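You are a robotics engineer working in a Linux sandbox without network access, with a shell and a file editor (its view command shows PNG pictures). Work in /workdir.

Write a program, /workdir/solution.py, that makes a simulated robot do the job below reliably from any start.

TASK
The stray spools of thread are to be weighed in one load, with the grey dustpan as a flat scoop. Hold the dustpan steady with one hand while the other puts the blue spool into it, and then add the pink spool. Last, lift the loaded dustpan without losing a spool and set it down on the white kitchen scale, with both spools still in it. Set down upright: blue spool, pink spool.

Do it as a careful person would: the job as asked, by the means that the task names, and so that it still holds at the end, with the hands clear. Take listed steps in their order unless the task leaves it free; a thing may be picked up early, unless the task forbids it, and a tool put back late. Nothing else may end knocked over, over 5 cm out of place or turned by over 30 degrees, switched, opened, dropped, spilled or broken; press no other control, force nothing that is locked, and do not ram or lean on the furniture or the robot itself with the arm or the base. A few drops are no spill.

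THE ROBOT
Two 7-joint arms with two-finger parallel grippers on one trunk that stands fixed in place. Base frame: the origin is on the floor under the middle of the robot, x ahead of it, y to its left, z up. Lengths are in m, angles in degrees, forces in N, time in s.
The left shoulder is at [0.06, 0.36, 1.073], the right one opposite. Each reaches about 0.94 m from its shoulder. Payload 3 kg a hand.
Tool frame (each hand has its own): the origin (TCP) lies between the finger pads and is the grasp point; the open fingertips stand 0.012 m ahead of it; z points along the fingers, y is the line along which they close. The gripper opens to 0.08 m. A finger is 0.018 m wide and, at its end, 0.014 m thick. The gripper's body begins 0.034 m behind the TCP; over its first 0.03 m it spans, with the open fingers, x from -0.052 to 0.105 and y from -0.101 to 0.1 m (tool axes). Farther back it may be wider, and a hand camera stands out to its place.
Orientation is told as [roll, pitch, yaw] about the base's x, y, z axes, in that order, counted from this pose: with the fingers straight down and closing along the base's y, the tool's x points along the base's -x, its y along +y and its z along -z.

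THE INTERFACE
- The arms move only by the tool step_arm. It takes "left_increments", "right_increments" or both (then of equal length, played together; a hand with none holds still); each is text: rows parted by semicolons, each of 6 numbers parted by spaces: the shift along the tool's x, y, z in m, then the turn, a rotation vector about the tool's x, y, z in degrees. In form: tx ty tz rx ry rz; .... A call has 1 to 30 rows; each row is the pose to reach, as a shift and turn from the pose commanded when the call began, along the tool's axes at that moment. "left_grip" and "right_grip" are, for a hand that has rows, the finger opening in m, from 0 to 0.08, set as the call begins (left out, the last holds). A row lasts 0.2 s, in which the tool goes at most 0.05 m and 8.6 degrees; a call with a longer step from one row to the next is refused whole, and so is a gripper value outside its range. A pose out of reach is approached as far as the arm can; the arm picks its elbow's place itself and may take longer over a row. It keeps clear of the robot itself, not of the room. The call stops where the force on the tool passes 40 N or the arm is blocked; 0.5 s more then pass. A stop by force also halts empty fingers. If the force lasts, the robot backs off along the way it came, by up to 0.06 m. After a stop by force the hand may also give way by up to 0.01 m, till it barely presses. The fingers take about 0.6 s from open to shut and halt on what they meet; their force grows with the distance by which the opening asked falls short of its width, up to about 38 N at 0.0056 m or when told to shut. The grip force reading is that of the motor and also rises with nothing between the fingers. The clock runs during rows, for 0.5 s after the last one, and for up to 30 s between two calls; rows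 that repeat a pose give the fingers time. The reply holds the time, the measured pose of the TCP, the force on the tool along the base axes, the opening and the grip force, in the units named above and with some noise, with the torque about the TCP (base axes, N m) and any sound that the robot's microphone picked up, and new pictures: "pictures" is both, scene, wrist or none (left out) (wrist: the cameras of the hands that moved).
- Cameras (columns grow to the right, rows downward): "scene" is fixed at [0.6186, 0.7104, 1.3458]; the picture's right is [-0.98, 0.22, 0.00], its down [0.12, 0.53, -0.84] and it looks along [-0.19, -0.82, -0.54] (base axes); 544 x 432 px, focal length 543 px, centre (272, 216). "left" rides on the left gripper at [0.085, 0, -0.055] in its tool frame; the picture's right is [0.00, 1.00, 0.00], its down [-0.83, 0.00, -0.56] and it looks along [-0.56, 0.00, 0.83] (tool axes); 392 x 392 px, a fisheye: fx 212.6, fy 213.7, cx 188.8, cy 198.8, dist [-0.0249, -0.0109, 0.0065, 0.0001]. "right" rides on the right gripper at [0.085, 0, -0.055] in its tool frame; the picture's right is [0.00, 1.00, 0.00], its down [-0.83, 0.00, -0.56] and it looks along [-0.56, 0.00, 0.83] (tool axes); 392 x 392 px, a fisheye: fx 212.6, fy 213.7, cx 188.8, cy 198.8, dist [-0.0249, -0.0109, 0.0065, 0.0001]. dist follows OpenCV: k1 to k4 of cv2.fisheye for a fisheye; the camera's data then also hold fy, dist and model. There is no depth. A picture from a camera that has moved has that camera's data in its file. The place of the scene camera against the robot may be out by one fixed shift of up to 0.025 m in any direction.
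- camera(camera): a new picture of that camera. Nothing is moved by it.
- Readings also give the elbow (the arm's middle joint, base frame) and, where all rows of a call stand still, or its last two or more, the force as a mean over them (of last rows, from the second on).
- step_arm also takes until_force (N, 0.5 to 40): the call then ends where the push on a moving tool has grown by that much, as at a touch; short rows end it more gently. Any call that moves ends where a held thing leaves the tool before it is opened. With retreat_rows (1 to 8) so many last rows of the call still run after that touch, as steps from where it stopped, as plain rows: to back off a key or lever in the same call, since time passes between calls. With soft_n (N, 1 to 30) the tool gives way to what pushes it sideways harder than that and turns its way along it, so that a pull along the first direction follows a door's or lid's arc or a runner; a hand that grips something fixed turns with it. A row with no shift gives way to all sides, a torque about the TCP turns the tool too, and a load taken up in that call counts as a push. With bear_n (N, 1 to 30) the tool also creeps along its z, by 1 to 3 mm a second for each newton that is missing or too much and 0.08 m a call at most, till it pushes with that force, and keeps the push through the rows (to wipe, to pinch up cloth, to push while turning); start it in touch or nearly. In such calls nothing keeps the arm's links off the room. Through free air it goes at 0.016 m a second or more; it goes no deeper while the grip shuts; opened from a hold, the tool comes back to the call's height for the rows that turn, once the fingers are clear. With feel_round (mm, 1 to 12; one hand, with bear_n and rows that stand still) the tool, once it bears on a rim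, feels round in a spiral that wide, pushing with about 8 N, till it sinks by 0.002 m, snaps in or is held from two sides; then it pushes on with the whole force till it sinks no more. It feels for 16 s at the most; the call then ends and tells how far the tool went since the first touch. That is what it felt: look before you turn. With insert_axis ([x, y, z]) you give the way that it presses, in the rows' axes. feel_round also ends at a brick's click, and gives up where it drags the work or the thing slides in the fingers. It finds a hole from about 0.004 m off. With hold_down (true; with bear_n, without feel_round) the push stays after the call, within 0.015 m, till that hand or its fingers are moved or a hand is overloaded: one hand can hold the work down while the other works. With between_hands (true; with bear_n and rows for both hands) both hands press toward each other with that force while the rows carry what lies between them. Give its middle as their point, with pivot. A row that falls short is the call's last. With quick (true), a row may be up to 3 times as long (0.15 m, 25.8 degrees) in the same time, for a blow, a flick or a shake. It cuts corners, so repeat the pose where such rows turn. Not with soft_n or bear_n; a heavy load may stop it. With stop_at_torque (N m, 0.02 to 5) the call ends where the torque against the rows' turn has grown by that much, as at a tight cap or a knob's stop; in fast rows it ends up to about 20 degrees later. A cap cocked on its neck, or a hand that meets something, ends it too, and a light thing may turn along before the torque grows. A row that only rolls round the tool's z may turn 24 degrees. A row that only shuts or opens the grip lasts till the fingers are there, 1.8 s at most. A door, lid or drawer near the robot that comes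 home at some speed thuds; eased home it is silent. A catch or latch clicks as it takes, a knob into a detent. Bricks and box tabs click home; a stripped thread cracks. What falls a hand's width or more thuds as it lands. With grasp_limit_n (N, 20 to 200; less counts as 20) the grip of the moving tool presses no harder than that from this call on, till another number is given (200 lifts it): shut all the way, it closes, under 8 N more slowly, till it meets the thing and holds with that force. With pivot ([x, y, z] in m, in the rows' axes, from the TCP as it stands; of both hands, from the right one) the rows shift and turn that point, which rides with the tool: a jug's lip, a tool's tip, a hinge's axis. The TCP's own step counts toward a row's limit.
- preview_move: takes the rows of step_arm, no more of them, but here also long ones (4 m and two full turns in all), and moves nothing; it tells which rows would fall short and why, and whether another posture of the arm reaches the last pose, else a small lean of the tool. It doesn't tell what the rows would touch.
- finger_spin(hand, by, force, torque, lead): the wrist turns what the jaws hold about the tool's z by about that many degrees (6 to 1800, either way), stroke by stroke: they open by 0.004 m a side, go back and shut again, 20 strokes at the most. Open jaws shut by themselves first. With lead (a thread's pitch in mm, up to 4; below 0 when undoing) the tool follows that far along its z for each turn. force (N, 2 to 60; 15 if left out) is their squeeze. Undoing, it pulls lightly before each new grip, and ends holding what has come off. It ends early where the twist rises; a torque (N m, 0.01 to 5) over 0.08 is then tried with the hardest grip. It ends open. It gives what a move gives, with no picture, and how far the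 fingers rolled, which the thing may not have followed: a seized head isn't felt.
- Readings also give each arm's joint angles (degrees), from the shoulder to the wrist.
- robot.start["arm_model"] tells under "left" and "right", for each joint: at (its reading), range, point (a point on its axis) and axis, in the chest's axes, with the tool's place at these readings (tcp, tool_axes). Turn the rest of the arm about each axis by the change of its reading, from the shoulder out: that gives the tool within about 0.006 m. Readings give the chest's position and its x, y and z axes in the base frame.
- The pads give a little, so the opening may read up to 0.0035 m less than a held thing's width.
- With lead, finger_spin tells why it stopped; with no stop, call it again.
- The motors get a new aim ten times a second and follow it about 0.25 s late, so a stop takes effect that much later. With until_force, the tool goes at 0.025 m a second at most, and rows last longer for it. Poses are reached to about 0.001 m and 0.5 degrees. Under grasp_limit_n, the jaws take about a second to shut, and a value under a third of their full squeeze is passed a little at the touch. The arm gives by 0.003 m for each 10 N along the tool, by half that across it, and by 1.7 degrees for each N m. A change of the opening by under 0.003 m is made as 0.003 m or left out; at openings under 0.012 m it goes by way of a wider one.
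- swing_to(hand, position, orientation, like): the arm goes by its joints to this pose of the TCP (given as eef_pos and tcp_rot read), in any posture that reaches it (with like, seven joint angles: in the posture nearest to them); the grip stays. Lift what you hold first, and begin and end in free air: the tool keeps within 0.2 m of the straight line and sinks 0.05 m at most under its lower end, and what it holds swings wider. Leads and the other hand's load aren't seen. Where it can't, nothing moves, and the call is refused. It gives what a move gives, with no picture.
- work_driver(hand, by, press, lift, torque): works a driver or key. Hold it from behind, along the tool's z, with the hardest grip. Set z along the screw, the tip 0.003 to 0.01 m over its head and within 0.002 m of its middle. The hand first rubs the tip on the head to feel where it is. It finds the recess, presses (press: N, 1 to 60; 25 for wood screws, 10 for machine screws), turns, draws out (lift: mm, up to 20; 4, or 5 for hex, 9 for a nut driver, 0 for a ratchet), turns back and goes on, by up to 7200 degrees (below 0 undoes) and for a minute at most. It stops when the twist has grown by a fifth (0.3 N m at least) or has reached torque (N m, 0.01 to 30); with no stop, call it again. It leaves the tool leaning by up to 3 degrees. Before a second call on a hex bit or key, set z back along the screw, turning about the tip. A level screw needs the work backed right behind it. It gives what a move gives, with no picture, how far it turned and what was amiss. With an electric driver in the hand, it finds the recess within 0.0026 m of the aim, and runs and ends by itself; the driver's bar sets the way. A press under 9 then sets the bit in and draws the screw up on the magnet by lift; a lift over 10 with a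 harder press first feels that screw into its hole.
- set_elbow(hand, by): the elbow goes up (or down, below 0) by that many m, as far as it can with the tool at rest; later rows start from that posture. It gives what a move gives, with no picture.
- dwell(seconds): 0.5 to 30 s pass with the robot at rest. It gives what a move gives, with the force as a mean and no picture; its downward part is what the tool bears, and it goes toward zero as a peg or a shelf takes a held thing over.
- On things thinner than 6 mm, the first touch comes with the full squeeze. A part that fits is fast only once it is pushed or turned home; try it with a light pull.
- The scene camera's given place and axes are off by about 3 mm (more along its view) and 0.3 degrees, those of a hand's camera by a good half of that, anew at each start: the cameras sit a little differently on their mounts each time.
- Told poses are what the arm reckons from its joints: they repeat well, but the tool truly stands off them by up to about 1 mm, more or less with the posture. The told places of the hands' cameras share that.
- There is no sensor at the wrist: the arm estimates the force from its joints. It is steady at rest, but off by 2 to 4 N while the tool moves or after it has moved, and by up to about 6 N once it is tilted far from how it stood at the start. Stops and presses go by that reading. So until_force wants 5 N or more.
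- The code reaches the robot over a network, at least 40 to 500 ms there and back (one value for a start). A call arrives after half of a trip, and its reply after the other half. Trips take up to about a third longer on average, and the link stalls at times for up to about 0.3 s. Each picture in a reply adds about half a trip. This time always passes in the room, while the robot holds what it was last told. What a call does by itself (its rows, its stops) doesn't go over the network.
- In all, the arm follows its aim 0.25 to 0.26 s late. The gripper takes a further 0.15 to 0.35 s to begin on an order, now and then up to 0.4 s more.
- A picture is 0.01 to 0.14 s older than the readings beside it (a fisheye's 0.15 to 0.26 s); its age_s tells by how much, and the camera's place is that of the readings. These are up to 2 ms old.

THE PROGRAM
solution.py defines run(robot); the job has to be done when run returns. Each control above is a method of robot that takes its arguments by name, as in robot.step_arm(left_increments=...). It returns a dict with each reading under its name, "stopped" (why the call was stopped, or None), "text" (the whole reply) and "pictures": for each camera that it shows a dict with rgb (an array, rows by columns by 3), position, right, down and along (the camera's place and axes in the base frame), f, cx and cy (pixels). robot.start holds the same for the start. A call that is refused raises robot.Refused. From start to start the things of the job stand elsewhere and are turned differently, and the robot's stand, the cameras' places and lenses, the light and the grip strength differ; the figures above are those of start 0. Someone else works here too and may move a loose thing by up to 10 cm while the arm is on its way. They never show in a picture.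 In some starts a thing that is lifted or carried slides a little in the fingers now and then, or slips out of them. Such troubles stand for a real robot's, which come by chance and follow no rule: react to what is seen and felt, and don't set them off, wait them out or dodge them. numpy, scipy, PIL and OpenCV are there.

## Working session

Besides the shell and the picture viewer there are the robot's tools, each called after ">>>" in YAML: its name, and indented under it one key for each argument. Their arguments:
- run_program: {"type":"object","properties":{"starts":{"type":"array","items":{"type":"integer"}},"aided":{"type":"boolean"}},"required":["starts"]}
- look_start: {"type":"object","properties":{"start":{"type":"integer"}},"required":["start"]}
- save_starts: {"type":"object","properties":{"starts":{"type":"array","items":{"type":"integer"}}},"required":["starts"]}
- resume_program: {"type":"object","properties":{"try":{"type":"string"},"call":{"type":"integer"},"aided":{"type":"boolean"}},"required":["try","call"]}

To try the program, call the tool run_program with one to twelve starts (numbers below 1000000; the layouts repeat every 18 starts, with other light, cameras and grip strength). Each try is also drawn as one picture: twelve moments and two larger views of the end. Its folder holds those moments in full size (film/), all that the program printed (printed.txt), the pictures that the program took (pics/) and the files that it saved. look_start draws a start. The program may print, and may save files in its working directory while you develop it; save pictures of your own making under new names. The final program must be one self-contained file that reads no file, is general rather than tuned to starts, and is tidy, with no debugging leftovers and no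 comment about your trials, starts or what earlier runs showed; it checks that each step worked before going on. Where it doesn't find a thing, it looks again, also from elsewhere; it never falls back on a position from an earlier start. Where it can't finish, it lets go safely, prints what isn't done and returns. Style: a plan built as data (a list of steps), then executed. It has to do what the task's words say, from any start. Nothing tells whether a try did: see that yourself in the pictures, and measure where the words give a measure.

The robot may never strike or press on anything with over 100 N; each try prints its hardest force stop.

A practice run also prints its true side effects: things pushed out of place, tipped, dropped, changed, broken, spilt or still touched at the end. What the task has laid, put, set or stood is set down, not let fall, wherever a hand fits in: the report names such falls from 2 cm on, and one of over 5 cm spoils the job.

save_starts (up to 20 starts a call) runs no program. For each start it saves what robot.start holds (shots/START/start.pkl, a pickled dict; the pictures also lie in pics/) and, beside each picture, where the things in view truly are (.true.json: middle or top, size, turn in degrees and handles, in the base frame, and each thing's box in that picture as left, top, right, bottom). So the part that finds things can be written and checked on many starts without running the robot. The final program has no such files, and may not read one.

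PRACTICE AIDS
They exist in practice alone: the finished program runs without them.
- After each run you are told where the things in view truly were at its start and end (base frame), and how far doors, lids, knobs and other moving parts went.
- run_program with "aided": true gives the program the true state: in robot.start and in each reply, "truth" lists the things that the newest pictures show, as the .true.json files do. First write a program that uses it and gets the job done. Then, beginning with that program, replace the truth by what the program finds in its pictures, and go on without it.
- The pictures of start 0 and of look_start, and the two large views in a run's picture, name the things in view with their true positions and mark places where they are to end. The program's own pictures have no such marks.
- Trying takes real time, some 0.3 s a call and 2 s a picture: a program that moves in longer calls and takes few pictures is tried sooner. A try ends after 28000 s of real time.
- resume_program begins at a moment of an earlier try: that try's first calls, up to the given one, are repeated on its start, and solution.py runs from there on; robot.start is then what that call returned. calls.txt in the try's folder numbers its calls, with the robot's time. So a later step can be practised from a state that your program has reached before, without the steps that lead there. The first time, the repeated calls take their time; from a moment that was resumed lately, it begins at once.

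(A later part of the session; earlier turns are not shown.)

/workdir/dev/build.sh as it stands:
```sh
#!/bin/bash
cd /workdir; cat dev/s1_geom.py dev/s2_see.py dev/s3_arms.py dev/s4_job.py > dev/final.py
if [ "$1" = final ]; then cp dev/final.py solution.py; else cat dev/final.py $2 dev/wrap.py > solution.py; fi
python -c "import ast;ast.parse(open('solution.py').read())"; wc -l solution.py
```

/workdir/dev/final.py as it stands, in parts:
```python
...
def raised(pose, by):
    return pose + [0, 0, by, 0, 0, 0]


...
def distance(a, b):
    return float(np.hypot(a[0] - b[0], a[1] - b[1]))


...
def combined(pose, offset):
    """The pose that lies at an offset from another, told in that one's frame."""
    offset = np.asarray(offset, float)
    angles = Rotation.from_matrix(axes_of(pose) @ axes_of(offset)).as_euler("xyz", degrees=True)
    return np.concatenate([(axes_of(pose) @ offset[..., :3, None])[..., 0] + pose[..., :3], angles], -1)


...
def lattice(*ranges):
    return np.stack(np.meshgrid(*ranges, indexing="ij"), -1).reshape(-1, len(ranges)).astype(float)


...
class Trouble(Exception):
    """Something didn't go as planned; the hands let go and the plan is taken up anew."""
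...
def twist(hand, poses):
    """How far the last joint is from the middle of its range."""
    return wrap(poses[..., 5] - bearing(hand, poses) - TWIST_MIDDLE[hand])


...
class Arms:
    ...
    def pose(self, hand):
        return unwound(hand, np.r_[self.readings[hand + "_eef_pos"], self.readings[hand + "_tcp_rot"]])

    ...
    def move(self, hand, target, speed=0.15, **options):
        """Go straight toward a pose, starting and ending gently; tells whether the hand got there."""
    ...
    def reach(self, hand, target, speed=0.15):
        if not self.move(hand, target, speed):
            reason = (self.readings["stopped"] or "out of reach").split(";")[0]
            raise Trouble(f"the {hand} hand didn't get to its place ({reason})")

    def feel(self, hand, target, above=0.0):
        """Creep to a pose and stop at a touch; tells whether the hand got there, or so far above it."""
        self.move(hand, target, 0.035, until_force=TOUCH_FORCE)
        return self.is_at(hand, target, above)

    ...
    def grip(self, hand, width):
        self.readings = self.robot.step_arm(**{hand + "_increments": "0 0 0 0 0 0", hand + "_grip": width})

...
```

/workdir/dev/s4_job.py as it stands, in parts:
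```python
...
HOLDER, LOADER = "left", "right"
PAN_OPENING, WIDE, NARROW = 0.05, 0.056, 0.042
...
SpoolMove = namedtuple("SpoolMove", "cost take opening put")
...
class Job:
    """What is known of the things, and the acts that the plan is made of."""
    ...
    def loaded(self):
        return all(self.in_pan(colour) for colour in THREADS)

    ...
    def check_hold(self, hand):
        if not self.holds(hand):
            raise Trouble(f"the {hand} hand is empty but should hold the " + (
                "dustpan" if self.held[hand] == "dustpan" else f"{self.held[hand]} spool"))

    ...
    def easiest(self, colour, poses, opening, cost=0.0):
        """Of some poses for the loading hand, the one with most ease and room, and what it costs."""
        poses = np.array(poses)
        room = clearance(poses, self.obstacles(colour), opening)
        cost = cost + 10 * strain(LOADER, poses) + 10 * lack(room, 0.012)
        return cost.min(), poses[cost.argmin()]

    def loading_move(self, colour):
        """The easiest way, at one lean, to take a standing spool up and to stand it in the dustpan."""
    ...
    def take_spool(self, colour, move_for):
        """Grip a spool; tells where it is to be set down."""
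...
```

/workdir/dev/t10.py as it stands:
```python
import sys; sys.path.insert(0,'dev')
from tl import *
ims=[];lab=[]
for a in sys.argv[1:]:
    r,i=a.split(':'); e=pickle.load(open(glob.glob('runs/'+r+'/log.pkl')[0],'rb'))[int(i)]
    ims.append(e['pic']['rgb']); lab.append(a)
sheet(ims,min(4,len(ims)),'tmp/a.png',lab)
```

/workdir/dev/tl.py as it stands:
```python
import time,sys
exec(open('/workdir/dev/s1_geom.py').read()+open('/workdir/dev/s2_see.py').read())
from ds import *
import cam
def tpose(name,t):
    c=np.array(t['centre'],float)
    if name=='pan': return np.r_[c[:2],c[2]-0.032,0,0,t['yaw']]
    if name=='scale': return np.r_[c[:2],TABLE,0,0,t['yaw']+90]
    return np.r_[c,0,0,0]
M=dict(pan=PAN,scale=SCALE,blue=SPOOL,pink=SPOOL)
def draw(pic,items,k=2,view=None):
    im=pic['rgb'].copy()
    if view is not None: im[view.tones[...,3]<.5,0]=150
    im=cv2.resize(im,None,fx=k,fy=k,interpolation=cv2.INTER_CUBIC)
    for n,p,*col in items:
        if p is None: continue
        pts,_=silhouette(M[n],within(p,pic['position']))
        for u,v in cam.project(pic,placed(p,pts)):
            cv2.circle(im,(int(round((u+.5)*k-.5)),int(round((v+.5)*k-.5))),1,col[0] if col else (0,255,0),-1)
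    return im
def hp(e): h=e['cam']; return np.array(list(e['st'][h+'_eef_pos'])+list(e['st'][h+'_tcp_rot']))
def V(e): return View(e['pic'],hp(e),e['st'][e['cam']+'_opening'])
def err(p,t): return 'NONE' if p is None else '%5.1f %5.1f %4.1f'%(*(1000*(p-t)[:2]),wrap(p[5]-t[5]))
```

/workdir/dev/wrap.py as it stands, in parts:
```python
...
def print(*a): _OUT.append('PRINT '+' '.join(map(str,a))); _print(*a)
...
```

```bash
cd /workdir; cp dev/final.py dev/final_v2.py; for s in 20 21 25 27 29 31 32 33; do echo $s lying sights $(grep -c LYING runs/020_start$s/trace.txt) standups $(grep -c "stand_up/put_spool/release" runs/020_start$s/trace.txt) none $(grep -c "None" runs/020_start$s/trace.txt); done; sed -n 5,34p runs/020_start27/trace.txt | cut -c1-200
```

```text
20 lying sights 0 standups 0 none 1
21 lying sights 4 standups 1 none 0
25 lying sights 8 standups 2 none 0
27 lying sights 0 standups 0 none 3
29 lying sights 0 standups 0 none 0
31 lying sights 0 standups 0 none 1
32 lying sights 0 standups 0 none 3
33 lying sights 0 standups 0 none 1
   SEE pan [0.378, 0.307, 0.74, 0.0, 0.0, -90.268] q [0.93 1.34] err -1.7 -0.8 yaw -0.3 tilt 0
   SEE scale [0.643, -0.173, 0.74, 0.0, 0.0, 359.652] q [0.99 2.  ] err -2.4 -3.0 yaw -0.3 tilt 0
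   SEE blue [0.408, -0.08, 0.762, 0.0, 0.0, 0.0] q 0.77  err -1.4 -2.6 tilt 0
   SEE pink None q  
5 t=10.7 survey/look_from/travel r [0.4799, -0.2201, 0.9601] [-0.2, -0.1, 169.7] op 0.0800 F [-1.2, 0.1, 3.1] q [21, -8, -3, 146, 0, 42, -151]  
6 LOOK#2 right survey/look_from/look
   SEE pan [0.378, 0.307, 0.74, 0.0, 0.0, -90.273] q [0.92 1.65] err -1.5 -1.4 yaw -0.3 tilt 0
   SEE scale [0.645, -0.173, 0.74, 0.0, 0.0, -0.557] q [0.97 2.55] err -0.0 -3.2 yaw -0.6 tilt 0
   SEE blue [0.408, -0.08, 0.762, 0.0, 0.0, 0.0] q 0.77  err -1.4 -2.6 tilt 0
   SEE pink [0.367, -0.216, 0.762, 0.0, 0.0, 0.0] q 0.65  err 2.1 -0.5 tilt 0
7 t=14.8 hold_pan/straddle_handle/grip l [0.4201, 0.2498, 1.0798] [0.0, -0.3, 0.0] op 0.0500 F [-1.5, -1.0, -0.7] q [16, -31, 1, 148, 0, 63, 17]  
8 t=18.2 hold_pan/straddle_handle/approach/look_from/travel l [0.3832, 0.3564, 0.9705] [0.0, -0.1, -90.0] op 0.0500 F [-0.4, -0.1, 0.7] q [2, -32, -1, 166, -1, 46, -89]  
9 LOOK#3 left hold_pan/straddle_handle/approach/look_from/look
   SEE pan [0.377, 0.31, 0.74, 0.0, 0.0, -90.179] q [0.91 0.97] err -2.9 2.3 yaw -0.2 tilt 0
10 t=21.4 hold_pan/straddle_handle/approach/reach/move l [0.3775, 0.4506, 0.8594] [0.2, -14.8, -90.2] op 0.0500 F [-1.8, -0.5, -0.1] q [8, -8, -28, 165, 21, 29, -129]  
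11 LOOK#4 left hold_pan/straddle_handle/approach/look
   SEE pan [0.376, 0.31, 0.74, 0.0, 0.0, -90.405] q [0.96 0.73] err -3.5 1.7 yaw -0.4 tilt 0
12 t=23.2 hold_pan/straddle_handle/approach/wait r [0.4799, -0.2201, 0.9601] [-0.2, -0.1, 169.7] op 0.0800 F [0.1, -0.7, 1.2] q [21, -8, -3, 146, 0, 42, -151]  
13 LOOK#5 left hold_pan/straddle_handle/approach/look
   SEE pan [0.376, 0.31, 0.74, 0.0, 0.0, -90.485] q [0.95 0.73] err -3.5 1.7 yaw -0.5 tilt 0
14 t=27.1 hold_pan/straddle_handle/feel/move l [0.378, 0.4507, 0.8098] [-0.3, -15.2, -90.6] op 0.0498 F [0.9, -0.4, 3.6] q [12, 5, -27, 161, 44, 25, -147] STOP stopped in row 12 (left hand): the force
PRINT Trouble: the left hand met something on its way down to the handle.
15 t=28.3 let_go/release/grip r [0.48, -0.2203, 0.9601] [-0.2, -0.1, 169.7] op 0.0560 F [1.1, -1.4, 0.9] q [21, -8, -3, 146, 0, 42, -151]  
16 t=31.7 let_go/travel r [0.4, -0.4002, 1.0201] [0.0, 0.1, 35.0] op 0.0560 F [1.7, 1.6, 0.8] q [-7, -34, 0, 159, 0, 55, -42]  
17 t=34.1 let_go/rise/move l [0.3769, 0.4502, 0.8985] [-0.1, -15.2, -90.7] op 0.0500 F [-0.3, 0.3, -2.4] q [4, -17, -26, 165, 11, 37, -121]  
18 t=35.3 let_go/release/grip l [0.3769, 0.4501, 0.8985] [-0.1, -15.2, -90.7] op 0.0560 F [-0.3, 0.3, -2.4] q [4, -17, -26, 165, 11, 37, -121]  
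19 t=38.5 let_go/travel l [0.4197, 0.4798, 1.0399] [0.0, 0.0, 0.1] op 0.0560 F [-0.7, -0.1, -1.5] q [-18, -28, 0, 151, 0, 56, -18]  
20 t=40.2 survey/look_from/travel l [0.4203, 0.2501, 1.0802] [0.1, 0.0, 0.1] op 0.0560 F [-1.4, 0.8, -1.7] q [16, -31, 1, 148, 0, 63, 17]  
21 LOOK#6 left survey/look_from/look
22 t=42.7 survey/look_from/travel r [0.4199, -0.1803, 1.0799] [0.1, -0.1, -0.2] op 0.0560 F [1.9, 0.3, 0.6] q [25, -26, 1, 144, 0, 62, 26]  
```

```bash
cd /workdir; sed -n 34,56p runs/020_start27/trace.txt | cut -c1-200; python dev/t10.py 020_start27:4 020_start27:5; grep -h "straddle_handle/feel" runs/01[4679]*/trace.txt runs/020*/trace.txt | grep STOP | cut -c1-160; grep -h "None" runs/020_start32/trace.txt runs/020_start20/trace.txt
```

```text
22 t=42.7 survey/look_from/travel r [0.4199, -0.1803, 1.0799] [0.1, -0.1, -0.2] op 0.0560 F [1.9, 0.3, 0.6] q [25, -26, 1, 144, 0, 62, 26]  
23 LOOK#7 right survey/look_from/look
   SEE pan [0.357, 0.366, 0.74, 0.0, 0.0, -91.413] q [0.92 1.25] err -0.6 -2.0 yaw -0.4 tilt 0
   SEE scale [0.644, -0.173, 0.74, 0.0, 0.0, -0.227] q [0.98 2.  ] err -0.9 -3.2 yaw -0.2 tilt 0
   SEE blue [0.407, -0.082, 0.762, 0.0, 0.0, 0.0] q 0.77  err -2.0 -4.7 tilt 0
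   SEE pink None q  
24 t=50.5 survey/look_from/travel r [0.48, -0.2202, 0.9602] [0.1, -0.1, 170.1] op 0.0560 F [0.5, 1.1, 1.6] q [21, -8, -2, 146, 0, 42, -151]  
25 LOOK#8 right survey/look_from/look
   SEE pan [0.358, 0.366, 0.74, 0.0, 0.0, -91.385] q [0.91 1.52] err -0.4 -1.9 yaw -0.4 tilt 0
   SEE scale [0.645, -0.173, 0.74, 0.0, 0.0, -0.136] q [0.98 2.54] err 0.4 -2.8 yaw -0.1 tilt 0
   SEE blue [0.407, -0.082, 0.762, 0.0, 0.0, 0.0] q 0.77  err -2.0 -4.7 tilt 0
   SEE pink [0.367, -0.216, 0.762, 0.0, 0.0, 0.0] q 0.65  err 2.2 -1.1 tilt 0
26 t=55.1 hold_pan/straddle_handle/grip l [0.4201, 0.2499, 1.0802] [0.0, 0.0, 0.0] op 0.0500 F [-0.9, 2.0, 0.9] q [16, -31, 1, 148, 0, 63, 17]  
27 t=58.7 hold_pan/straddle_handle/approach/look_from/travel l [0.3775, 0.4197, 0.97] [0.0, -0.1, -91.5] op 0.0500 F [0.5, -0.6, -1.1] q [-10, -32, 0, 166, 0, 46, -102]  
28 LOOK#9 left hold_pan/straddle_handle/approach/look_from/look
   SEE pan [0.355, 0.371, 0.74, 0.0, 0.0, -91.456] q [0.9  0.95] err -2.8 3.0 yaw -0.5 tilt 0
29 t=61.8 hold_pan/straddle_handle/approach/reach/move l [0.3586, 0.5113, 0.8604] [0.2, -14.6, -91.6] op 0.0500 F [-0.9, 0.4, 0.2] q [-7, -7, -24, 162, 18, 32, -138]  
30 LOOK#10 left hold_pan/straddle_handle/approach/look
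   SEE pan [0.355, 0.37, 0.74, 0.0, 0.0, -91.687] q [0.95 0.73] err -3.3 2.3 yaw -0.7 tilt 0
31 t=63.5 hold_pan/straddle_handle/approach/wait r [0.4801, -0.2202, 0.9603] [0.1, -0.1, 170.0] op 0.0560 F [0.7, 0.4, 0.4] q [21, -8, -2, 146, 0, 42, -151]  
32 LOOK#11 left hold_pan/straddle_handle/approach/look
   SEE pan [0.355, 0.371, 0.74, 0.0, 0.0, -91.697] q [0.95 0.73] err -3.2 2.5 yaw -0.7 tilt 0
33 t=68.2 hold_pan/straddle_handle/feel/move l [0.3585, 0.5104, 0.7898] [-0.4, -15.4, -91.3] op 0.0500 F [-1.9, -0.8, 1.6] q [-6, 10, -19, 158, 43, 26, -158]  
14 t=27.1 hold_pan/straddle_handle/feel/move l [0.378, 0.4507, 0.8098] [-0.3, -15.2, -90.6] op 0.0498 F [0.9, -0.4, 3.6] q [12, 5, -27, 161, 44, 25, -147] STOP 
   SEE pink None q  
   SEE pink None q  
   SEE pink None q  
   SEE pink None q  
```

View /workdir/tmp/a.png

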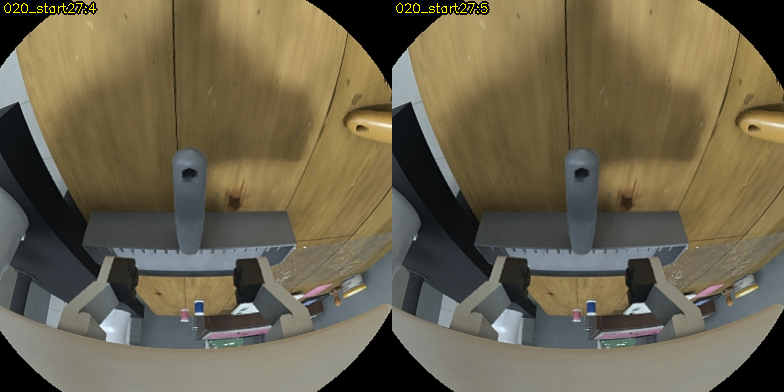

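```bash
cd /workdir; cat > dev/drop2.py <<'E'


# ---- dev only: topples a spool inside the pan, or lets the pan go on its way, to practise the recovery
_DROP={}
def _plan(self):
    if not _DROP:
        rng=np.random.default_rng(int(self.arms.robot.start['pictures']['scene']['rgb'].sum())%100000)
        _DROP.update(kind=KIND,colour=rng.choice(['blue','pink']),u=rng.uniform(.02,.1),v=rng.uniform(-.07,.07),yaw=rng.uniform(-50,50),s=rng.choice([1,-1]),at=rng.uniform(.25,1),done=False)
    return _DROP
_load=Job.load
def _load2(self,colour):
    D=_plan(self)
    if D['kind']!='spool' or D['done'] or colour!=D['colour']: return _load(self,colour)
    D['done']=True
    def mv(c):
        m=self.loading_move(c); sp=self.spools[c]
        takes=lattice(*np.c_[raised(sp,.002)[:3]],[0],[28*D['s']],range(0,360,20))
        _,take=self.easiest(c,takes,WIDE,.0001*abs(twist(LOADER,takes)-twist(LOADER,m.put)))
        puts=combined(self.pan,[(D['u']+du,v,.036,0,-25*D['s'],180+y) for du in(0,.02,.04,.06) for v in(D['v'],D['v']/2,-D['v'],-.05) for y in(D['yaw'],D['yaw']/2,0)])
        return SpoolMove(0,take,WIDE,self.easiest(c,puts,NARROW,.0005*np.arange(len(puts)))[1])
    put=self.take_spool(colour,mv)
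    self.arms.reach(LOADER,raised(self.arms.pose(LOADER),.07)); self.arms.move(LOADER,raised(put,.06)); self.arms.feel(LOADER,put)
    self.arms.grip(LOADER,.042); self.held[LOADER]=None
    raise Trouble('practice topple '+colour)
_i=[k for k,s in enumerate(PLAN) if s.act is _load]
PLAN=tuple(s._replace(act=_load2) if s.act is _load else s for s in PLAN)
_carry=Job.carry
def _carry2(self,hand,pose,speed):
    D=_plan(self); r=_carry(self,hand,pose,speed)
    if D['kind']=='pan' and not D['done'] and self.loaded():
        D.setdefault('d0',distance(self.pan,self.scale))
        if distance(self.pan,self.scale)-.08<(1-D['at'])*(D['d0']-.08):
            D['done']=True; print('practice pan drop at',self.pan.round(2).tolist()); self.arms.grip(hand,.045); self.arms.grip(hand,0); self.check_hold(hand)
    return r
Job.carry=_carry2
E
(echo; echo "KIND='spool'"; cat dev/drop2.py) > tmp/hook.py; dev/build.sh dev tmp/hook.py
```

```text
1258 solution.py
```

>>> run_program:
  starts: [0,2,3,5,7,9,13,15]
  aided: true

```text
start 0: the program ran to its end; ended at 247 s after 157 calls; force stops 0; side effects: none; picture: runs/021_start0/film.png
truly, at the start (base frame, m): dustpan middle [0.461, 0.139, 0.772], turned -101.0 degrees; thread spool middle [0.522, -0.195, 0.761], turned -81.0 degrees; dustpan top [0.454, 0.102, 0.745], turned -101.0 degrees; thread spool middle [0.508, -0.309, 0.761], turned -24.0 degrees; kitchen scale pan top [0.763, -0.22, 0.758], turned -90.0 degrees; kitchen scale tare button middle [0.663, -0.285, 0.759], slid to -0.0 (shut 0.0, open 0.002); kitchen scale middle [0.745, -0.22, 0.749], turned -90.0 degrees
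truly, at the end (base frame, m): dustpan middle [0.739, -0.159, 0.79], turned -40.0 degrees; thread spool middle [0.815, -0.169, 0.783], turned -85.0 degrees; dustpan top [0.768, -0.183, 0.763], turned -40.0 degrees; thread spool middle [0.763, -0.23, 0.783], turned 86.0 degrees; kitchen scale pan top [0.763, -0.22, 0.758], turned -90.0 degrees; kitchen scale tare button middle [0.663, -0.285, 0.759], slid to -0.0 (shut 0.0, open 0.002); kitchen scale middle [0.745, -0.22, 0.749], turned -90.0 degrees; lot card middle [0.935, -0.18, 0.741], turned -93.0 degrees; lint roller middle [0.722, 0.473, 0.763], turned -69.0 degrees; flat poly bag middle [0.822, 0.08, 0.742], its own corners [[0.636, 0.204, 0.744], [0.645, -0.055, 0.747], [1.018, -0.043, 0.74], [1.009, 0.217, 0.74]], 100% lying open; ink pad middle [1.025, -0.335, 0.748], turned -90.0 degrees
truly, parts that move: kitchen scale tare button slides from 0 (shut) to 2 (open) mm: -0 at the start, -0 to -0 on the way, -0 at the end; sticky roll turns from 0 (shut) to 360 (open) degrees: -0 at the start, -0 to -0 on the way, -0 at the end
Trouble: practice topple blue.
Done: the dustpan is on the scale with both spools upright in it.

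start 2: the program ran to its end; ended at 257 s after 162 calls; force stops 0; side effects: none; picture: runs/021_start2/film.png
truly, at the start (base frame, m): dustpan middle [0.48, 0.258, 0.772], turned -90.0 degrees; thread spool middle [0.468, -0.03, 0.761], turned 57.0 degrees; dustpan top [0.48, 0.22, 0.745], turned -90.0 degrees; thread spool middle [0.49, -0.223, 0.761], turned -109.0 degrees; kitchen scale pan top [0.763, -0.22, 0.758], turned -90.0 degrees; kitchen scale tare button middle [0.663, -0.285, 0.759], slid to -0.0 (shut 0.0, open 0.002); kitchen scale middle [0.745, -0.22, 0.749], turned -90.0 degrees; lint roller middle [0.721, 0.473, 0.763], turned -69.0 degrees; lot card middle [0.935, -0.18, 0.741], turned -93.0 degrees
truly, at the end (base frame, m): dustpan middle [0.739, -0.157, 0.79], turned -40.0 degrees; thread spool middle [0.816, -0.169, 0.783], turned 116.0 degrees; dustpan top [0.768, -0.181, 0.763], turned -40.0 degrees; thread spool middle [0.764, -0.23, 0.783], turned -34.0 degrees; kitchen scale pan top [0.763, -0.22, 0.758], turned -90.0 degrees; kitchen scale tare button middle [0.663, -0.285, 0.759], slid to -0.0 (shut 0.0, open 0.002); kitchen scale middle [0.745, -0.22, 0.749], turned -90.0 degrees; lot card middle [0.935, -0.18, 0.741], turned -93.0 degrees; lint roller middle [0.721, 0.473, 0.763], turned -69.0 degrees; flat poly bag middle [0.822, 0.081, 0.742], its own corners [[0.636, 0.204, 0.744], [0.645, -0.055, 0.747], [1.018, -0.043, 0.74], [1.009, 0.217, 0.74]], 100% lying open; ink pad middle [1.025, -0.335, 0.748], turned -90.0 degrees
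truly, parts that move: kitchen scale tare button slides from 0 (shut) to 2 (open) mm: -0 at the start, -0 to -0 on the way, -0 at the end; sticky roll turns from 0 (shut) to 360 (open) degrees: -0 at the start, -0 to -0 on the way, -0 at the end
Trouble: practice topple pink.
Done: the dustpan is on the scale with both spools upright in it.

start 3: the program ran to its end; ended at 490 s after 244 calls; force stops 0; side effects: thread blue tipped; thread blue was dropped, not set down; thread spool was let fall 6 cm into its place; picture: runs/021_start3/film.png
truly, at the start (base frame, m): dustpan middle [0.48, 0.258, 0.772], turned -90.0 degrees; thread spool middle [0.471, -0.249, 0.761], turned 109.0 degrees; dustpan top [0.48, 0.22, 0.745], turned -90.0 degrees; thread spool middle [0.383, -0.092, 0.761], turned -165.0 degrees; kitchen scale pan top [0.763, -0.22, 0.758], turned -90.0 degrees; kitchen scale tare button middle [0.663, -0.285, 0.759], slid to -0.0 (shut 0.0, open 0.002); flat poly bag middle [0.822, 0.081, 0.742], its own corners [[0.636, 0.204, 0.744], [0.645, -0.055, 0.747], [1.018, -0.043, 0.74], [1.009, 0.217, 0.741]], 100% lying open; kitchen scale middle [0.745, -0.22, 0.749], turned -90.0 degrees; lint roller middle [0.721, 0.473, 0.763], turned -69.0 degrees; sticky roll middle [0.801, 0.503, 0.763], turned to -0.0 degrees (shut 0.0, open 360.0)
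truly, at the end (base frame, m): dustpan middle [0.473, 0.262, 0.772], turned -92.0 degrees; thread spool middle [0.471, 0.247, 0.758], turned 60.0 degrees; dustpan top [0.472, 0.224, 0.745], turned -92.0 degrees; thread spool middle [0.383, -0.092, 0.761], turned -165.0 degrees; kitchen scale pan top [0.763, -0.22, 0.758], turned -90.0 degrees; kitchen scale tare button middle [0.663, -0.285, 0.759], slid to -0.0 (shut 0.0, open 0.002); lint roller middle [0.721, 0.473, 0.763], turned -69.0 degrees
truly, parts that move: kitchen scale tare button slides from 0 (shut) to 2 (open) mm: -0 at the start, -0 to -0 on the way, -0 at the end; sticky roll turns from 0 (shut) to 360 (open) degrees: -0 at the start, -0 to -0 on the way, -0 at the end
Trouble: practice topple blue.
Trouble: the right hand met something on its way down to the blue spool.
Trouble: the right hand met something on its way down to the blue spool.
Trouble: the right hand met something on its way down to the blue spool.
Trouble: the right hand met something on its way down to the blue spool.
Trouble: the right hand met something on its way down to the blue spool.
Trouble: the right hand lost sight of what it was going for.
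Trouble: the right hand met something on its way down to the blue spool.
Not done: stand the blue spool up if it has fallen; stand the pink spool up if it has fallen; turn the dustpan's mouth toward the loading hand; hold the dustpan steady; stand the blue spool in the dustpan; stand the pink spool in the dustpan; set the loaded dustpan on the scale.

start 5: the program ran to its end; ended at 226 s after 144 calls; force stops 0; side effects: none; picture: runs/021_start5/film.png
truly, at the start (base frame, m): dustpan middle [0.4, 0.344, 0.772], turned -92.0 degrees; thread spool middle [0.392, 0.115, 0.761], turned 155.0 degrees; dustpan top [0.399, 0.306, 0.745], turned -92.0 degrees; thread spool middle [0.556, -0.044, 0.761], turned 9.0 degrees; kitchen scale pan top [0.713, -0.27, 0.758], turned -90.0 degrees; kitchen scale middle [0.695, -0.27, 0.749], turned -90.0 degrees; lint roller middle [0.671, 0.423, 0.763], turned -69.0 degrees; kitchen scale tare button middle [0.613, -0.335, 0.759], slid to -0.0 (shut 0.0, open 0.002); flat poly bag middle [0.772, 0.031, 0.742], its own corners [[0.586, 0.154, 0.744], [0.595, -0.105, 0.747], [0.968, -0.093, 0.74], [0.959, 0.167, 0.741]], 100% lying open; lot card middle [0.885, -0.23, 0.741], turned -93.0 degrees; sticky roll middle [0.751, 0.453, 0.763], turned to -0.0 degrees (shut 0.0, open 360.0); lid middle [1.015, -0.16, 0.796], turned -90.0 degrees; button tub middle [1.015, -0.16, 0.769], turned -90.0 degrees
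truly, at the end (base frame, m): dustpan middle [0.7, -0.207, 0.79], turned -49.0 degrees; thread spool middle [0.776, -0.232, 0.783], turned 178.0 degrees; dustpan top [0.724, -0.236, 0.763], turned -49.0 degrees; thread spool middle [0.714, -0.283, 0.783], turned 85.0 degrees; kitchen scale pan top [0.713, -0.27, 0.758], turned -90.0 degrees; kitchen scale tare button middle [0.613, -0.335, 0.759], slid to -0.0 (shut 0.0, open 0.002); kitchen scale middle [0.695, -0.27, 0.749], turned -90.0 degrees; lot card middle [0.885, -0.23, 0.741], turned -93.0 degrees; lint roller middle [0.671, 0.423, 0.763], turned -69.0 degrees; flat poly bag middle [0.772, 0.031, 0.742], its own corners [[0.586, 0.154, 0.744], [0.595, -0.105, 0.747], [0.968, -0.093, 0.74], [0.959, 0.167, 0.74]], 100% lying open; sticky roll middle [0.751, 0.453, 0.763], turned to -0.0 degrees (shut 0.0, open 360.0); ink pad middle [0.975, -0.385, 0.748], turned -90.0 degrees
truly, parts that move: kitchen scale tare button slides from 0 (shut) to 2 (open) mm: -0 at the start, -0 to -0 on the way, -0 at the end; sticky roll turns from 0 (shut) to 360 (open) degrees: -0 at the start, -0 to -0 on the way, -0 at the end
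Trouble: practice topple blue.
Done: the dustpan is on the scale with both spools upright in it.

start 7: the program ran to its end; ended at 245 s after 141 calls; force stops 0; side effects: none; picture: runs/021_start7/film.png
truly, at the start (base frame, m): dustpan middle [0.48, 0.258, 0.772], turned -90.0 degrees; thread spool middle [0.458, -0.016, 0.761], turned 2.0 degrees; dustpan top [0.48, 0.22, 0.745], turned -90.0 degrees; thread spool middle [0.553, -0.291, 0.761], turned 24.0 degrees; kitchen scale pan top [0.763, -0.22, 0.758], turned -90.0 degrees; kitchen scale tare button middle [0.663, -0.285, 0.759], slid to -0.0 (shut 0.0, open 0.002); kitchen scale middle [0.745, -0.22, 0.749], turned -90.0 degrees; lint roller middle [0.722, 0.473, 0.763], turned -69.0 degrees; flat poly bag middle [0.822, 0.08, 0.742], its own corners [[0.636, 0.204, 0.744], [0.645, -0.055, 0.747], [1.018, -0.043, 0.74], [1.009, 0.217, 0.741]], 100% lying open
truly, at the end (base frame, m): dustpan middle [0.736, -0.162, 0.79], turned -40.0 degrees; thread spool middle [0.762, -0.234, 0.783], turned 74.0 degrees; dustpan top [0.766, -0.186, 0.763], turned -40.0 degrees; thread spool middle [0.814, -0.172, 0.783], turned 125.0 degrees; kitchen scale pan top [0.763, -0.22, 0.758], turned -90.0 degrees; kitchen scale tare button middle [0.663, -0.285, 0.759], slid to -0.0 (shut 0.0, open 0.002); kitchen scale middle [0.745, -0.22, 0.749], turned -90.0 degrees; lot card middle [0.935, -0.18, 0.741], turned -93.0 degrees; lint roller middle [0.722, 0.473, 0.763], turned -69.0 degrees; flat poly bag middle [0.822, 0.08, 0.742], its own corners [[0.636, 0.204, 0.744], [0.645, -0.055, 0.747], [1.018, -0.043, 0.74], [1.009, 0.217, 0.74]], 100% lying open; ink pad middle [1.025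, -0.335, 0.748], turned -90.0 degrees
truly, parts that move: kitchen scale tare button slides from 0 (shut) to 2 (open) mm: -0 at the start, -0 to -0 on the way, -0 at the end; sticky roll turns from 0 (shut) to 360 (open) degrees: -0 at the start, -0 to -0 on the way, -0 at the end
Trouble: the right hand lost sight of what it was going for.
Done: the dustpan is on the scale with both spools upright in it.

start 9: the program ran to its end; ended at 263 s after 163 calls; force stops 0; side effects: none; picture: runs/021_start9/film.png
truly, at the start (base frame, m): dustpan middle [0.38, 0.308, 0.772], turned -90.0 degrees; thread spool middle [0.409, -0.077, 0.761], turned 60.0 degrees; dustpan top [0.38, 0.27, 0.745], turned -90.0 degrees; thread spool middle [0.365, -0.215, 0.761], turned 156.0 degrees; kitchen scale pan top [0.663, -0.17, 0.758], turned -90.0 degrees; kitchen scale tare button middle [0.563, -0.235, 0.759], slid to -0.0 (shut 0.0, open 0.002); kitchen scale middle [0.645, -0.17, 0.749], turned -90.0 degrees; flat poly bag middle [0.723, 0.13, 0.742], its own corners [[0.536, 0.254, 0.744], [0.545, -0.005, 0.747], [0.918, 0.007, 0.74], [0.909, 0.267, 0.741]], 100% lying open; lot card middle [0.835, -0.13, 0.741], turned -93.0 degrees; lint roller middle [0.622, 0.523, 0.763], turned -69.0 degrees
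truly, at the end (base frame, m): dustpan middle [0.638, -0.168, 0.79], turned -5.0 degrees; thread spool middle [0.7, -0.133, 0.783], turned -179.0 degrees; dustpan top [0.676, -0.171, 0.763], turned -5.0 degrees; thread spool middle [0.698, -0.211, 0.783], turned -86.0 degrees; kitchen scale pan top [0.663, -0.17, 0.758], turned -90.0 degrees; kitchen scale tare button middle [0.563, -0.235, 0.759], slid to -0.0 (shut 0.0, open 0.002); kitchen scale middle [0.645, -0.17, 0.749], turned -90.0 degrees; lint roller middle [0.622, 0.523, 0.763], turned -69.0 degrees; lot card middle [0.835, -0.13, 0.741], turned -93.0 degrees; sticky roll middle [0.702, 0.553, 0.763], turned to -0.0 degrees (shut 0.0, open 360.0); flat poly bag middle [0.723, 0.13, 0.742], its own corners [[0.536, 0.254, 0.744], [0.545, -0.005, 0.747], [0.918, 0.007, 0.74], [0.909, 0.267, 0.741]], 100% lying open; ink pad middle [0.925, -0.285, 0.748], turned -90.0 degrees
truly, parts that move: kitchen scale tare button slides from 0 (shut) to 2 (open) mm: -0 at the start, -0 to -0 on the way, -0 at the end; sticky roll turns from 0 (shut) to 360 (open) degrees: -0 at the start, -0 to -0 on the way, -0 at the end
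Trouble: the right hand met something on its way down to the blue spool.
The dustpan slid in the fingers; gripping it anew.
Done: the dustpan is on the scale with both spools upright in it.

start 13: the program ran to its end; ended at 295 s after 178 calls; force stops 0; side effects: none; picture: runs/021_start13/film.png
truly, at the start (base frame, m): dustpan middle [0.433, 0.094, 0.772], turned -90.0 degrees; thread spool middle [0.371, -0.296, 0.761], turned -77.0 degrees; dustpan top [0.433, 0.056, 0.745], turned -90.0 degrees; thread spool middle [0.429, -0.186, 0.761], turned -168.0 degrees; kitchen scale pan top [0.713, -0.27, 0.758], turned -90.0 degrees; kitchen scale tare button middle [0.613, -0.335, 0.759], slid to -0.0 (shut 0.0, open 0.002); flat poly bag middle [0.772, 0.03, 0.742], its own corners [[0.586, 0.154, 0.744], [0.595, -0.105, 0.747], [0.968, -0.093, 0.74], [0.959, 0.167, 0.741]], 100% lying open; kitchen scale middle [0.695, -0.27, 0.749], turned -90.0 degrees; lint roller middle [0.672, 0.423, 0.763], turned -69.0 degrees
truly, at the end (base frame, m): dustpan middle [0.695, -0.207, 0.79], turned -50.0 degrees; thread spool middle [0.77, -0.232, 0.783], turned -114.0 degrees; dustpan top [0.72, -0.236, 0.763], turned -50.0 degrees; thread spool middle [0.709, -0.284, 0.783], turned -103.0 degrees; kitchen scale pan top [0.713, -0.27, 0.758], turned -90.0 degrees; kitchen scale tare button middle [0.613, -0.335, 0.759], slid to -0.0 (shut 0.0, open 0.002); kitchen scale middle [0.695, -0.27, 0.749], turned -90.0 degrees; lot card middle [0.885, -0.23, 0.741], turned -93.0 degrees; lint roller middle [0.672, 0.423, 0.763], turned -69.0 degrees; flat poly bag middle [0.772, 0.03, 0.742], its own corners [[0.586, 0.154, 0.744], [0.595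, -0.105, 0.747], [0.968, -0.093, 0.74], [0.959, 0.167, 0.74]], 100% lying open; ink pad middle [0.975, -0.385, 0.748], turned -90.0 degrees; sticky roll middle [0.752, 0.453, 0.763], turned to -0.0 degrees (shut 0.0, open 360.0)
truly, parts that move: kitchen scale tare button slides from 0 (shut) to 2 (open) mm: -0 at the start, -0 to -0 on the way, -0 at the end; sticky roll turns from 0 (shut) to 360 (open) degrees: -0 at the start, -0 to -0 on the way, -0 at the end
Trouble: practice topple blue.
Trouble: the right hand didn't get to its place (stopped in row 6 (right hand): the held thing left the tool).
Done: the dustpan is on the scale with both spools upright in it.

start 15: the program ran to its end; ended at 765 s after 382 calls; force stops 0; side effects: thread pink tipped; dustpan was dragged, not carried; picture: runs/021_start15/film.png
truly, at the start (base frame, m): dustpan middle [0.43, 0.308, 0.772], turned -90.0 degrees; thread spool middle [0.375, -0.056, 0.761], turned -38.0 degrees; dustpan top [0.43, 0.27, 0.745], turned -90.0 degrees; thread spool middle [0.524, -0.067, 0.761], turned -164.0 degrees; kitchen scale pan top [0.713, -0.17, 0.758], turned -90.0 degrees; kitchen scale tare button middle [0.613, -0.235, 0.759], slid to -0.0 (shut 0.0, open 0.002); lint roller middle [0.672, 0.523, 0.763], turned -69.0 degrees; kitchen scale middle [0.695, -0.17, 0.749], turned -90.0 degrees; sticky roll middle [0.752, 0.553, 0.763], turned to -0.0 degrees (shut 0.0, open 360.0); flat poly bag middle [0.773, 0.13, 0.742], its own corners [[0.586, 0.254, 0.744], [0.595, -0.005, 0.747], [0.968, 0.007, 0.74], [0.959, 0.267, 0.741]], 100% lying open
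truly, at the end (base frame, m): dustpan middle [0.429, 0.407, 0.772], turned -92.0 degrees; thread spool middle [0.388, 0.343, 0.765], turned -88.0 degrees; dustpan top [0.428, 0.369, 0.745], turned -92.0 degrees; thread spool middle [0.477, 0.243, 0.757], turned -149.0 degrees; kitchen scale pan top [0.713, -0.17, 0.758], turned -90.0 degrees; lint roller middle [0.672, 0.523, 0.763], turned -69.0 degrees; kitchen scale tare button middle [0.613, -0.235, 0.759], slid to -0.0 (shut 0.0, open 0.002); sticky roll middle [0.752, 0.553, 0.763], turned to -0.0 degrees (shut 0.0, open 360.0)
truly, parts that move: kitchen scale tare button slides from 0 (shut) to 2 (open) mm: -0 at the start, -0 to -0 on the way, -0 at the end; sticky roll turns from 0 (shut) to 360 (open) degrees: -0 at the start, -0 to -0 on the way, -0 at the end
Trouble: practice topple pink.
Trouble: the right hand didn't get to its place (stopped in row 22 (right hand): the held thing left the tool).
Trouble: the right hand didn't get to its place (stopped in row 9 (right hand): the held thing left the tool).
Trouble: the right hand lost sight of what it was going for.
Trouble: the right hand lost sight of what it was going for.
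Trouble: the right hand lost sight of what it was going for.
Trouble: the right hand lost sight of what it was going for.
Trouble: the right hand lost sight of what it was going for.
Not done: stand the pink spool up if it has fallen; turn the dustpan's mouth toward the loading hand; hold the dustpan steady; stand the blue spool in the dustpan; stand the pink spool in the dustpan; set the loaded dustpan on the scale.
```

```bash
cd /workdir; f(){ grep -A400 "practice topple" runs/021_start$1/trace.txt | grep -E "SEE ($2)|PRINT|RIGHTING|stand_up/(put|take_spool/(feel|close))|SEE pan.*$3" | sed 's/ q \[.*STOP/ STOP/; s/stopped in row//; s/stand_up.//' | cut -c1-150 | head -$4; }; echo == 3; f 3 blue XX 14; echo == 13; f 13 blue XX 22;  echo == 15; f 15 pink XX 42; grep "SEE pan" runs/021_start15/trace.txt | cut -c1-60 | head -8
```

```text
== 3
PRINT Trouble: practice topple blue.
   SEE blue [0.473, 0.236, 0.759, 0.0, -89.9, 150.281] q 0.43 LYING err 0.9 -5.9 tilt 90
   RIGHTING_MOVE [0.12, 0.473, 0.236, 0.762, 0.0, -25.0, 150.281, 0.042, 0.52, -0.05, 0.762, 0.0, 52.0, 33.977] 
   SEE blue [0.476, 0.242, 0.759, 0.0, -89.9, -30.498] q 0.59 LYING err 4.5 0.1 tilt 90
   RIGHTING_MOVE [0.12, 0.476, 0.242, 0.762, 0.0, -25.0, 329.502, 0.042, 0.52, -0.05, 0.762, 0.0, 52.0, 33.977] 
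   SEE blue [0.473, 0.241, 0.759, 0.0, -89.9, 330.067] q 0.64 LYING err 0.9 -1.0 tilt 90
   SEE blue [0.473, 0.241, 0.759, 0.0, -89.9, 330.101] q 0.65 LYING err 0.8 -1.1 tilt 90
54 t=112.2 take_spool/feel/move r [0.4743, 0.2423, 0.7827] [0.5, -24.3, -29.8] op 0.0417 F [-1.5, -0.2, -2.9] STOP  9 (right hand): the force on the t
PRINT Trouble: the right hand met something on its way down to the blue spool.
   SEE blue [0.472, 0.236, 0.759, 0.0, -89.9, -30.565] q 0.47 LYING err 0.4 -7.2 tilt 90
   RIGHTING_MOVE [0.12, 0.472, 0.236, 0.762, 0.0, -25.0, 329.435, 0.042, 0.52, -0.05, 0.762, 0.0, 52.0, 33.977] 
   SEE blue [0.472, 0.24, 0.759, 0.0, -89.9, 150.688] q 0.40 LYING err 0.4 -2.9 tilt 90
   RIGHTING_MOVE [0.12, 0.472, 0.24, 0.762, 0.0, -25.0, 150.688, 0.042, 0.52, -0.05, 0.762, 0.0, 52.0, 33.977] 
   SEE blue [0.472, 0.246, 0.759, 0.0, -89.9, -30.241] q 0.48 LYING err -0.5 2.9 tilt 90
== 13
PRINT Trouble: practice topple blue.
   SEE blue [0.387, -0.198, 0.754, 0.0, -89.9, 53.26] q 0.63 LYING err -1.8 1.7 tilt 90
   RIGHTING_MOVE [0.15, 0.387, -0.198, 0.757, 0.0, 0.0, -216.74, 0.056, 0.32, -0.25, 0.756, 0.0, -0.0, -67.068] 
   SEE blue [0.389, -0.2, 0.754, 0.0, -89.9, 54.102] q 0.63 LYING err -0.3 0.1 tilt 90
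   RIGHTING_MOVE [0.168, 0.389, -0.2, 0.757, 0.0, 0.0, -215.898, 0.056, 0.32, -0.25, 0.756, 0.0, -0.0, -67.068] 
   SEE blue [0.39, -0.2, 0.754, 0.0, -89.9, 52.566] q 0.74 LYING err 0.7 0.4 tilt 90
   SEE blue [0.39, -0.2, 0.754, 0.0, -89.9, 53.138] q 0.74 LYING err 0.6 0.4 tilt 90
48 t=87.2 take_spool/feel/move r [0.3897, -0.2001, 0.7569] [0.2, 0.1, 143.1] op 0.0560 F [-1.1, 0.1, 0.8] q [25, 19, 0, 159, -4, 2, -114]  
49 t=89.0 take_spool/close_on/grip r [0.3896, -0.2001, 0.7569] [0.2, 0.1, 143.1] op 0.0430 F [-1.4, 0.0, 0.8] q [25, 19, 0, 159, -4, 2, -114]  
50 t=91.6 put_spool/reach/move r [0.3898, -0.1997, 0.8218] [0.1, 0.1, 143.1] op 0.0430 F [-0.1, -0.5, 0.0] q [22, 4, 3, 162, -2, 14, -116]  
51 t=96.6 put_spool/reach/move r [0.3546, -0.2253, 0.8215] [-0.1, 0.3, 38.1] op 0.0430 F [0.6, -0.6, -0.9] q [26, 0, -1, 169, -1, 12, -13]  
52 t=98.2 put_spool/reach/move r [0.348, -0.2304, 0.8213] [-0.1, 0.2, 17.6] op 0.0095 F [-0.6, 0.1, 0.6] STOP  6 (right hand): the held thing left the
PRINT Trouble: the right hand didn't get to its place ( 6 (right hand): the held thing left the tool).
   SEE blue [0.331, -0.299, 0.754, 0.0, -89.9, 119.507] q 0.70 LYING err -1.9 -2.4 tilt 90
   RIGHTING_MOVE [0.0, 0.331, -0.299, 0.757, 0.0, -25.0, 119.507, 0.042, 0.4, -0.1, 0.762, 0.0, 52.0, 37.405] 
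   SEE blue [0.334, -0.297, 0.754, 0.0, -89.9, 117.992] q 0.39 LYING err 0.7 0.1 tilt 90
   RIGHTING_MOVE [0.0, 0.334, -0.297, 0.757, 0.0, -25.0, 117.992, 0.042, 0.4, -0.1, 0.762, 0.0, 52.0, 37.405] 
   SEE blue [0.333, -0.298, 0.754, 0.0, -89.9, 119.234] q 0.62 LYING err -0.0 -0.7 tilt 90
   SEE blue [0.333, -0.298, 0.754, 0.0, -89.9, 119.079] q 0.61 LYING err 0.1 -0.7 tilt 90
70 t=129.1 take_spool/feel/move r [0.3329, -0.297, 0.7573] [-0.2, -25.1, 119.2] op 0.0420 F [-0.4, -0.5, 1.9] q [20, 15, -9, 161, 66, 29, -173]  
71 t=131.1 take_spool/close_on/grip r [0.3329, -0.297, 0.7574] [-0.2, -25.1, 119.2] op 0.0157 F [-0.4, -0.5, 2.1] q [20, 15, -9, 161, 66, 29, -173]  
72 t=132.9 put_spool/reach/move r [0.3336, -0.2974, 0.7872] [-0.2, -25.1, 119.2] op 0.0157 F [0.3, -0.2, 0.4] q [20, 7, -11, 164, 57, 30, -164]  
== 15
PRINT Trouble: practice topple pink.
   SEE pink [0.491, 0.312, 0.758, 0.0, -89.9, 84.966] q 0.43 LYING err -1.2 0.2 tilt 90
   SEE pink [0.49, 0.311, 0.759, 0.0, -89.9, 85.762] q 0.53 LYING err -1.8 -0.5 tilt 90
   RIGHTING_MOVE [0.045, 0.49, 0.311, 0.762, 0.0, -25.0, 85.762, 0.042, 0.44, 0.05, 0.762, 0.0, 52.0, 47.175] 
   SEE pink [0.491, 0.31, 0.759, 0.0, -89.9, 86.242] q 0.51 LYING err -1.5 -1.8 tilt 90
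   RIGHTING_MOVE [0.046, 0.491, 0.31, 0.762, 0.0, -25.0, 86.242, 0.042, 0.44, 0.05, 0.762, 0.0, 52.0, 47.175] 
   SEE pink [0.491, 0.313, 0.759, 0.0, -89.9, 86.029] q 0.39 LYING err -1.4 0.8 tilt 90
   SEE pink [0.491, 0.313, 0.759, 0.0, -89.9, 86.233] q 0.39 LYING err -1.3 1.0 tilt 90
75 t=156.7 take_spool/feel/move r [0.4901, 0.3131, 0.7613] [0.0, -24.9, 86.3] op 0.0416 F [-1.7, -0.3, 1.0] q [48, 64, 12, 74, 10, 23, -43]  
76 t=158.9 take_spool/close_on/grip r [0.491, 0.3132, 0.7619] [0.3, -25.1, 86.2] op 0.0156 F [-3.2, -0.3, -0.9] q [48, 64, 12, 74, 10, 23, -43]  
77 t=161.0 put_spool/reach/move r [0.4905, 0.3136, 0.7912] [0.3, -25.1, 86.2] op 0.0156 F [-1.8, 0.2, -3.4] q [48, 60, 12, 76, 10, 24, -42]  
78 t=166.8 put_spool/reach/move r [0.44, 0.05, 0.7915] [-0.1, 51.8, 47.3] op 0.0156 F [1.4, 4.3, -0.1] q [53, 60, -9, 68, 6, 104, -4]  
79 t=169.4 put_spool/feel/move r [0.4397, 0.0498, 0.7642] [-0.1, 52.0, 46.8] op 0.0156 F [1.1, 0.7, 0.1] STOP  8 (right hand): the force on the tool c
80 t=170.9 put_spool/release/grip r [0.4397, 0.0499, 0.7641] [-0.1, 52.0, 46.8] op 0.0407 F [1.0, 1.0, -0.3] q [53, 64, -9, 66, 6, 103, -4]  
81 t=174.2 put_spool/rise/move r [0.4399, 0.0498, 0.9001] [-0.1, 51.9, 46.8] op 0.0407 F [1.4, 2.2, -2.3] q [53, 50, -9, 70, 5, 112, -3]  
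   SEE pink [0.44, 0.052, 0.762, 0.0, 0.0, 0.0] q 0.52  err -0.5 1.2 tilt 0
   SEE pink [0.439, 0.052, 0.762, 0.0, 0.0, 0.0] q 0.51  err -0.7 1.3 tilt 0
   SEE pink [0.439, 0.055, 0.762, 0.0, 0.0, 0.0] q 0.45  err -0.8 3.6 tilt 0
   SEE pink [0.439, 0.055, 0.762, 0.0, 0.0, 0.0] q 0.48  err -0.8 3.7 tilt 0
PRINT Trouble: the right hand didn't get to its place ( 22 (right hand): the held thing left the tool).
   SEE pink [0.464, 0.297, 0.759, 0.0, -89.9, 91.242] q 0.50 LYING err -1.5 -4.4 tilt 90
   SEE pink [0.464, 0.297, 0.759, 0.0, -89.9, 91.242] q 0.50 LYING err -1.5 -4.4 tilt 90
   RIGHTING_MOVE [0.0, 0.464, 0.297, 0.762, 0.0, -25.0, 91.242, 0.042, 0.44, 0.05, 0.762, 0.0, 52.0, 47.175] 
   SEE pink [0.464, 0.299, 0.759, 0.0, -89.9, 90.669] q 0.45 LYING err -1.2 -2.0 tilt 90
   RIGHTING_MOVE [0.0, 0.464, 0.299, 0.762, 0.0, -25.0, 90.669, 0.042, 0.44, 0.05, 0.762, 0.0, 52.0, 47.175] 
   SEE pink [0.463, 0.303, 0.759, 0.0, -89.9, 91.519] q 0.44 LYING err -1.6 1.7 tilt 90
   SEE pink [0.463, 0.303, 0.759, 0.0, -89.9, 91.677] q 0.46 LYING err -1.7 1.6 tilt 90
129 t=277.1 take_spool/feel/move r [0.4639, 0.3035, 0.7618] [0.0, -25.0, 91.6] op 0.0418 F [-3.0, 1.4, 1.2] q [47, 60, 14, 81, 10, 21, -49]  
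130 t=279.0 take_spool/close_on/grip r [0.4639, 0.3037, 0.7619] [0.0, -25.0, 91.6] op 0.0158 F [-3.1, 2.1, 3.8] q [47, 60, 14, 81, 10, 21, -49]  
131 t=281.1 put_spool/reach/move r [0.464, 0.303, 0.7915] [0.0, -25.0, 91.6] op 0.0158 F [-1.0, 1.0, -2.9] q [46, 56, 14, 83, 10, 22, -48]  
132 t=283.5 put_spool/reach/move r [0.4576, 0.2307, 0.791] [0.1, -3.4, 78.6] op 0.0000 F [-1.8, 0.1, -1.4] STOP  9 (right hand): the held thing left t
PRINT Trouble: the right hand didn't get to its place ( 9 (right hand): the held thing left the tool).
   SEE pink [0.476, 0.241, 0.758, 0.0, -89.9, 73.962] q 0.50 LYING err -1.1 -1.8 tilt 98
   SEE pink [0.475, 0.245, 0.758, 0.0, -89.9, 79.355] q 0.51 LYING err -2.4 2.3 tilt 98
   RIGHTING_MOVE [0.0, 0.475, 0.245, 0.761, 0.0, -25.0, 79.355, 0.042, 0.44, 0.05, 0.762, 0.0, 52.0, 47.175] 
   SEE pink [0.481, 0.247, 0.759, 0.0, -89.9, -4.29] q 0.24 LYING err 4.3 4.2 tilt 98
   RIGHTING_MOVE [0.0, 0.481, 0.247, 0.762, 0.0, -25.0, 355.71, 0.042, 0.44, 0.05, 0.762, 0.0, 52.0, 47.175] 
   SEE pink [0.475, 0.246, 0.759, 0.0, -89.9, 66.629] q 0.52 LYING err -1.5 2.8 tilt 98
   SEE pink [0.476, 0.246, 0.758, 0.0, -89.9, 65.668] q 0.52 LYING err -1.5 2.8 tilt 98
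   RIGHTING_MOVE [0.0, 0.476, 0.246, 0.761, 0.0, -25.0, 65.668, 0.042, 0.44, 0.05, 0.762, 0.0, 52.0, 47.175] 
   SEE pink [0.469, 0.249, 0.758, 0.0, -89.9, -4.333] q 0.32 LYING err -7.9 5.9 tilt 98
   RIGHTING_MOVE [0.0, 0.469, 0.249, 0.761, 0.0, -25.0, 355.667, 0.042, 0.44, 0.05, 0.762, 0.0, 52.0, 47.175] 
   SEE pan [0.428, 0.308, 0.74, 0.0, 0.0, -90.183] q [0.81 1
   SEE pan [0.427, 0.308, 0.74, 0.0, 0.0, -90.176] q [0.79 0
   SEE pan [0.432, 0.407, 0.74, 0.0, 0.0, -90.883] q [0.85 0
   SEE pan [0.432, 0.407, 0.74, 0.0, 0.0, -90.859] q [0.85 0
   SEE pan [0.432, 0.407, 0.74, 0.0, 0.0, -90.675] q [0.78 0
   SEE pan [0.432, 0.407, 0.74, 0.0, 0.0, -90.847] q [0.8  0
   SEE pan [0.432, 0.407, 0.74, 0.0, 0.0, -90.858] q [0.8  0
   SEE pan [0.432, 0.407, 0.74, 0.0, 0.0, -90.676] q [0.71 0
```

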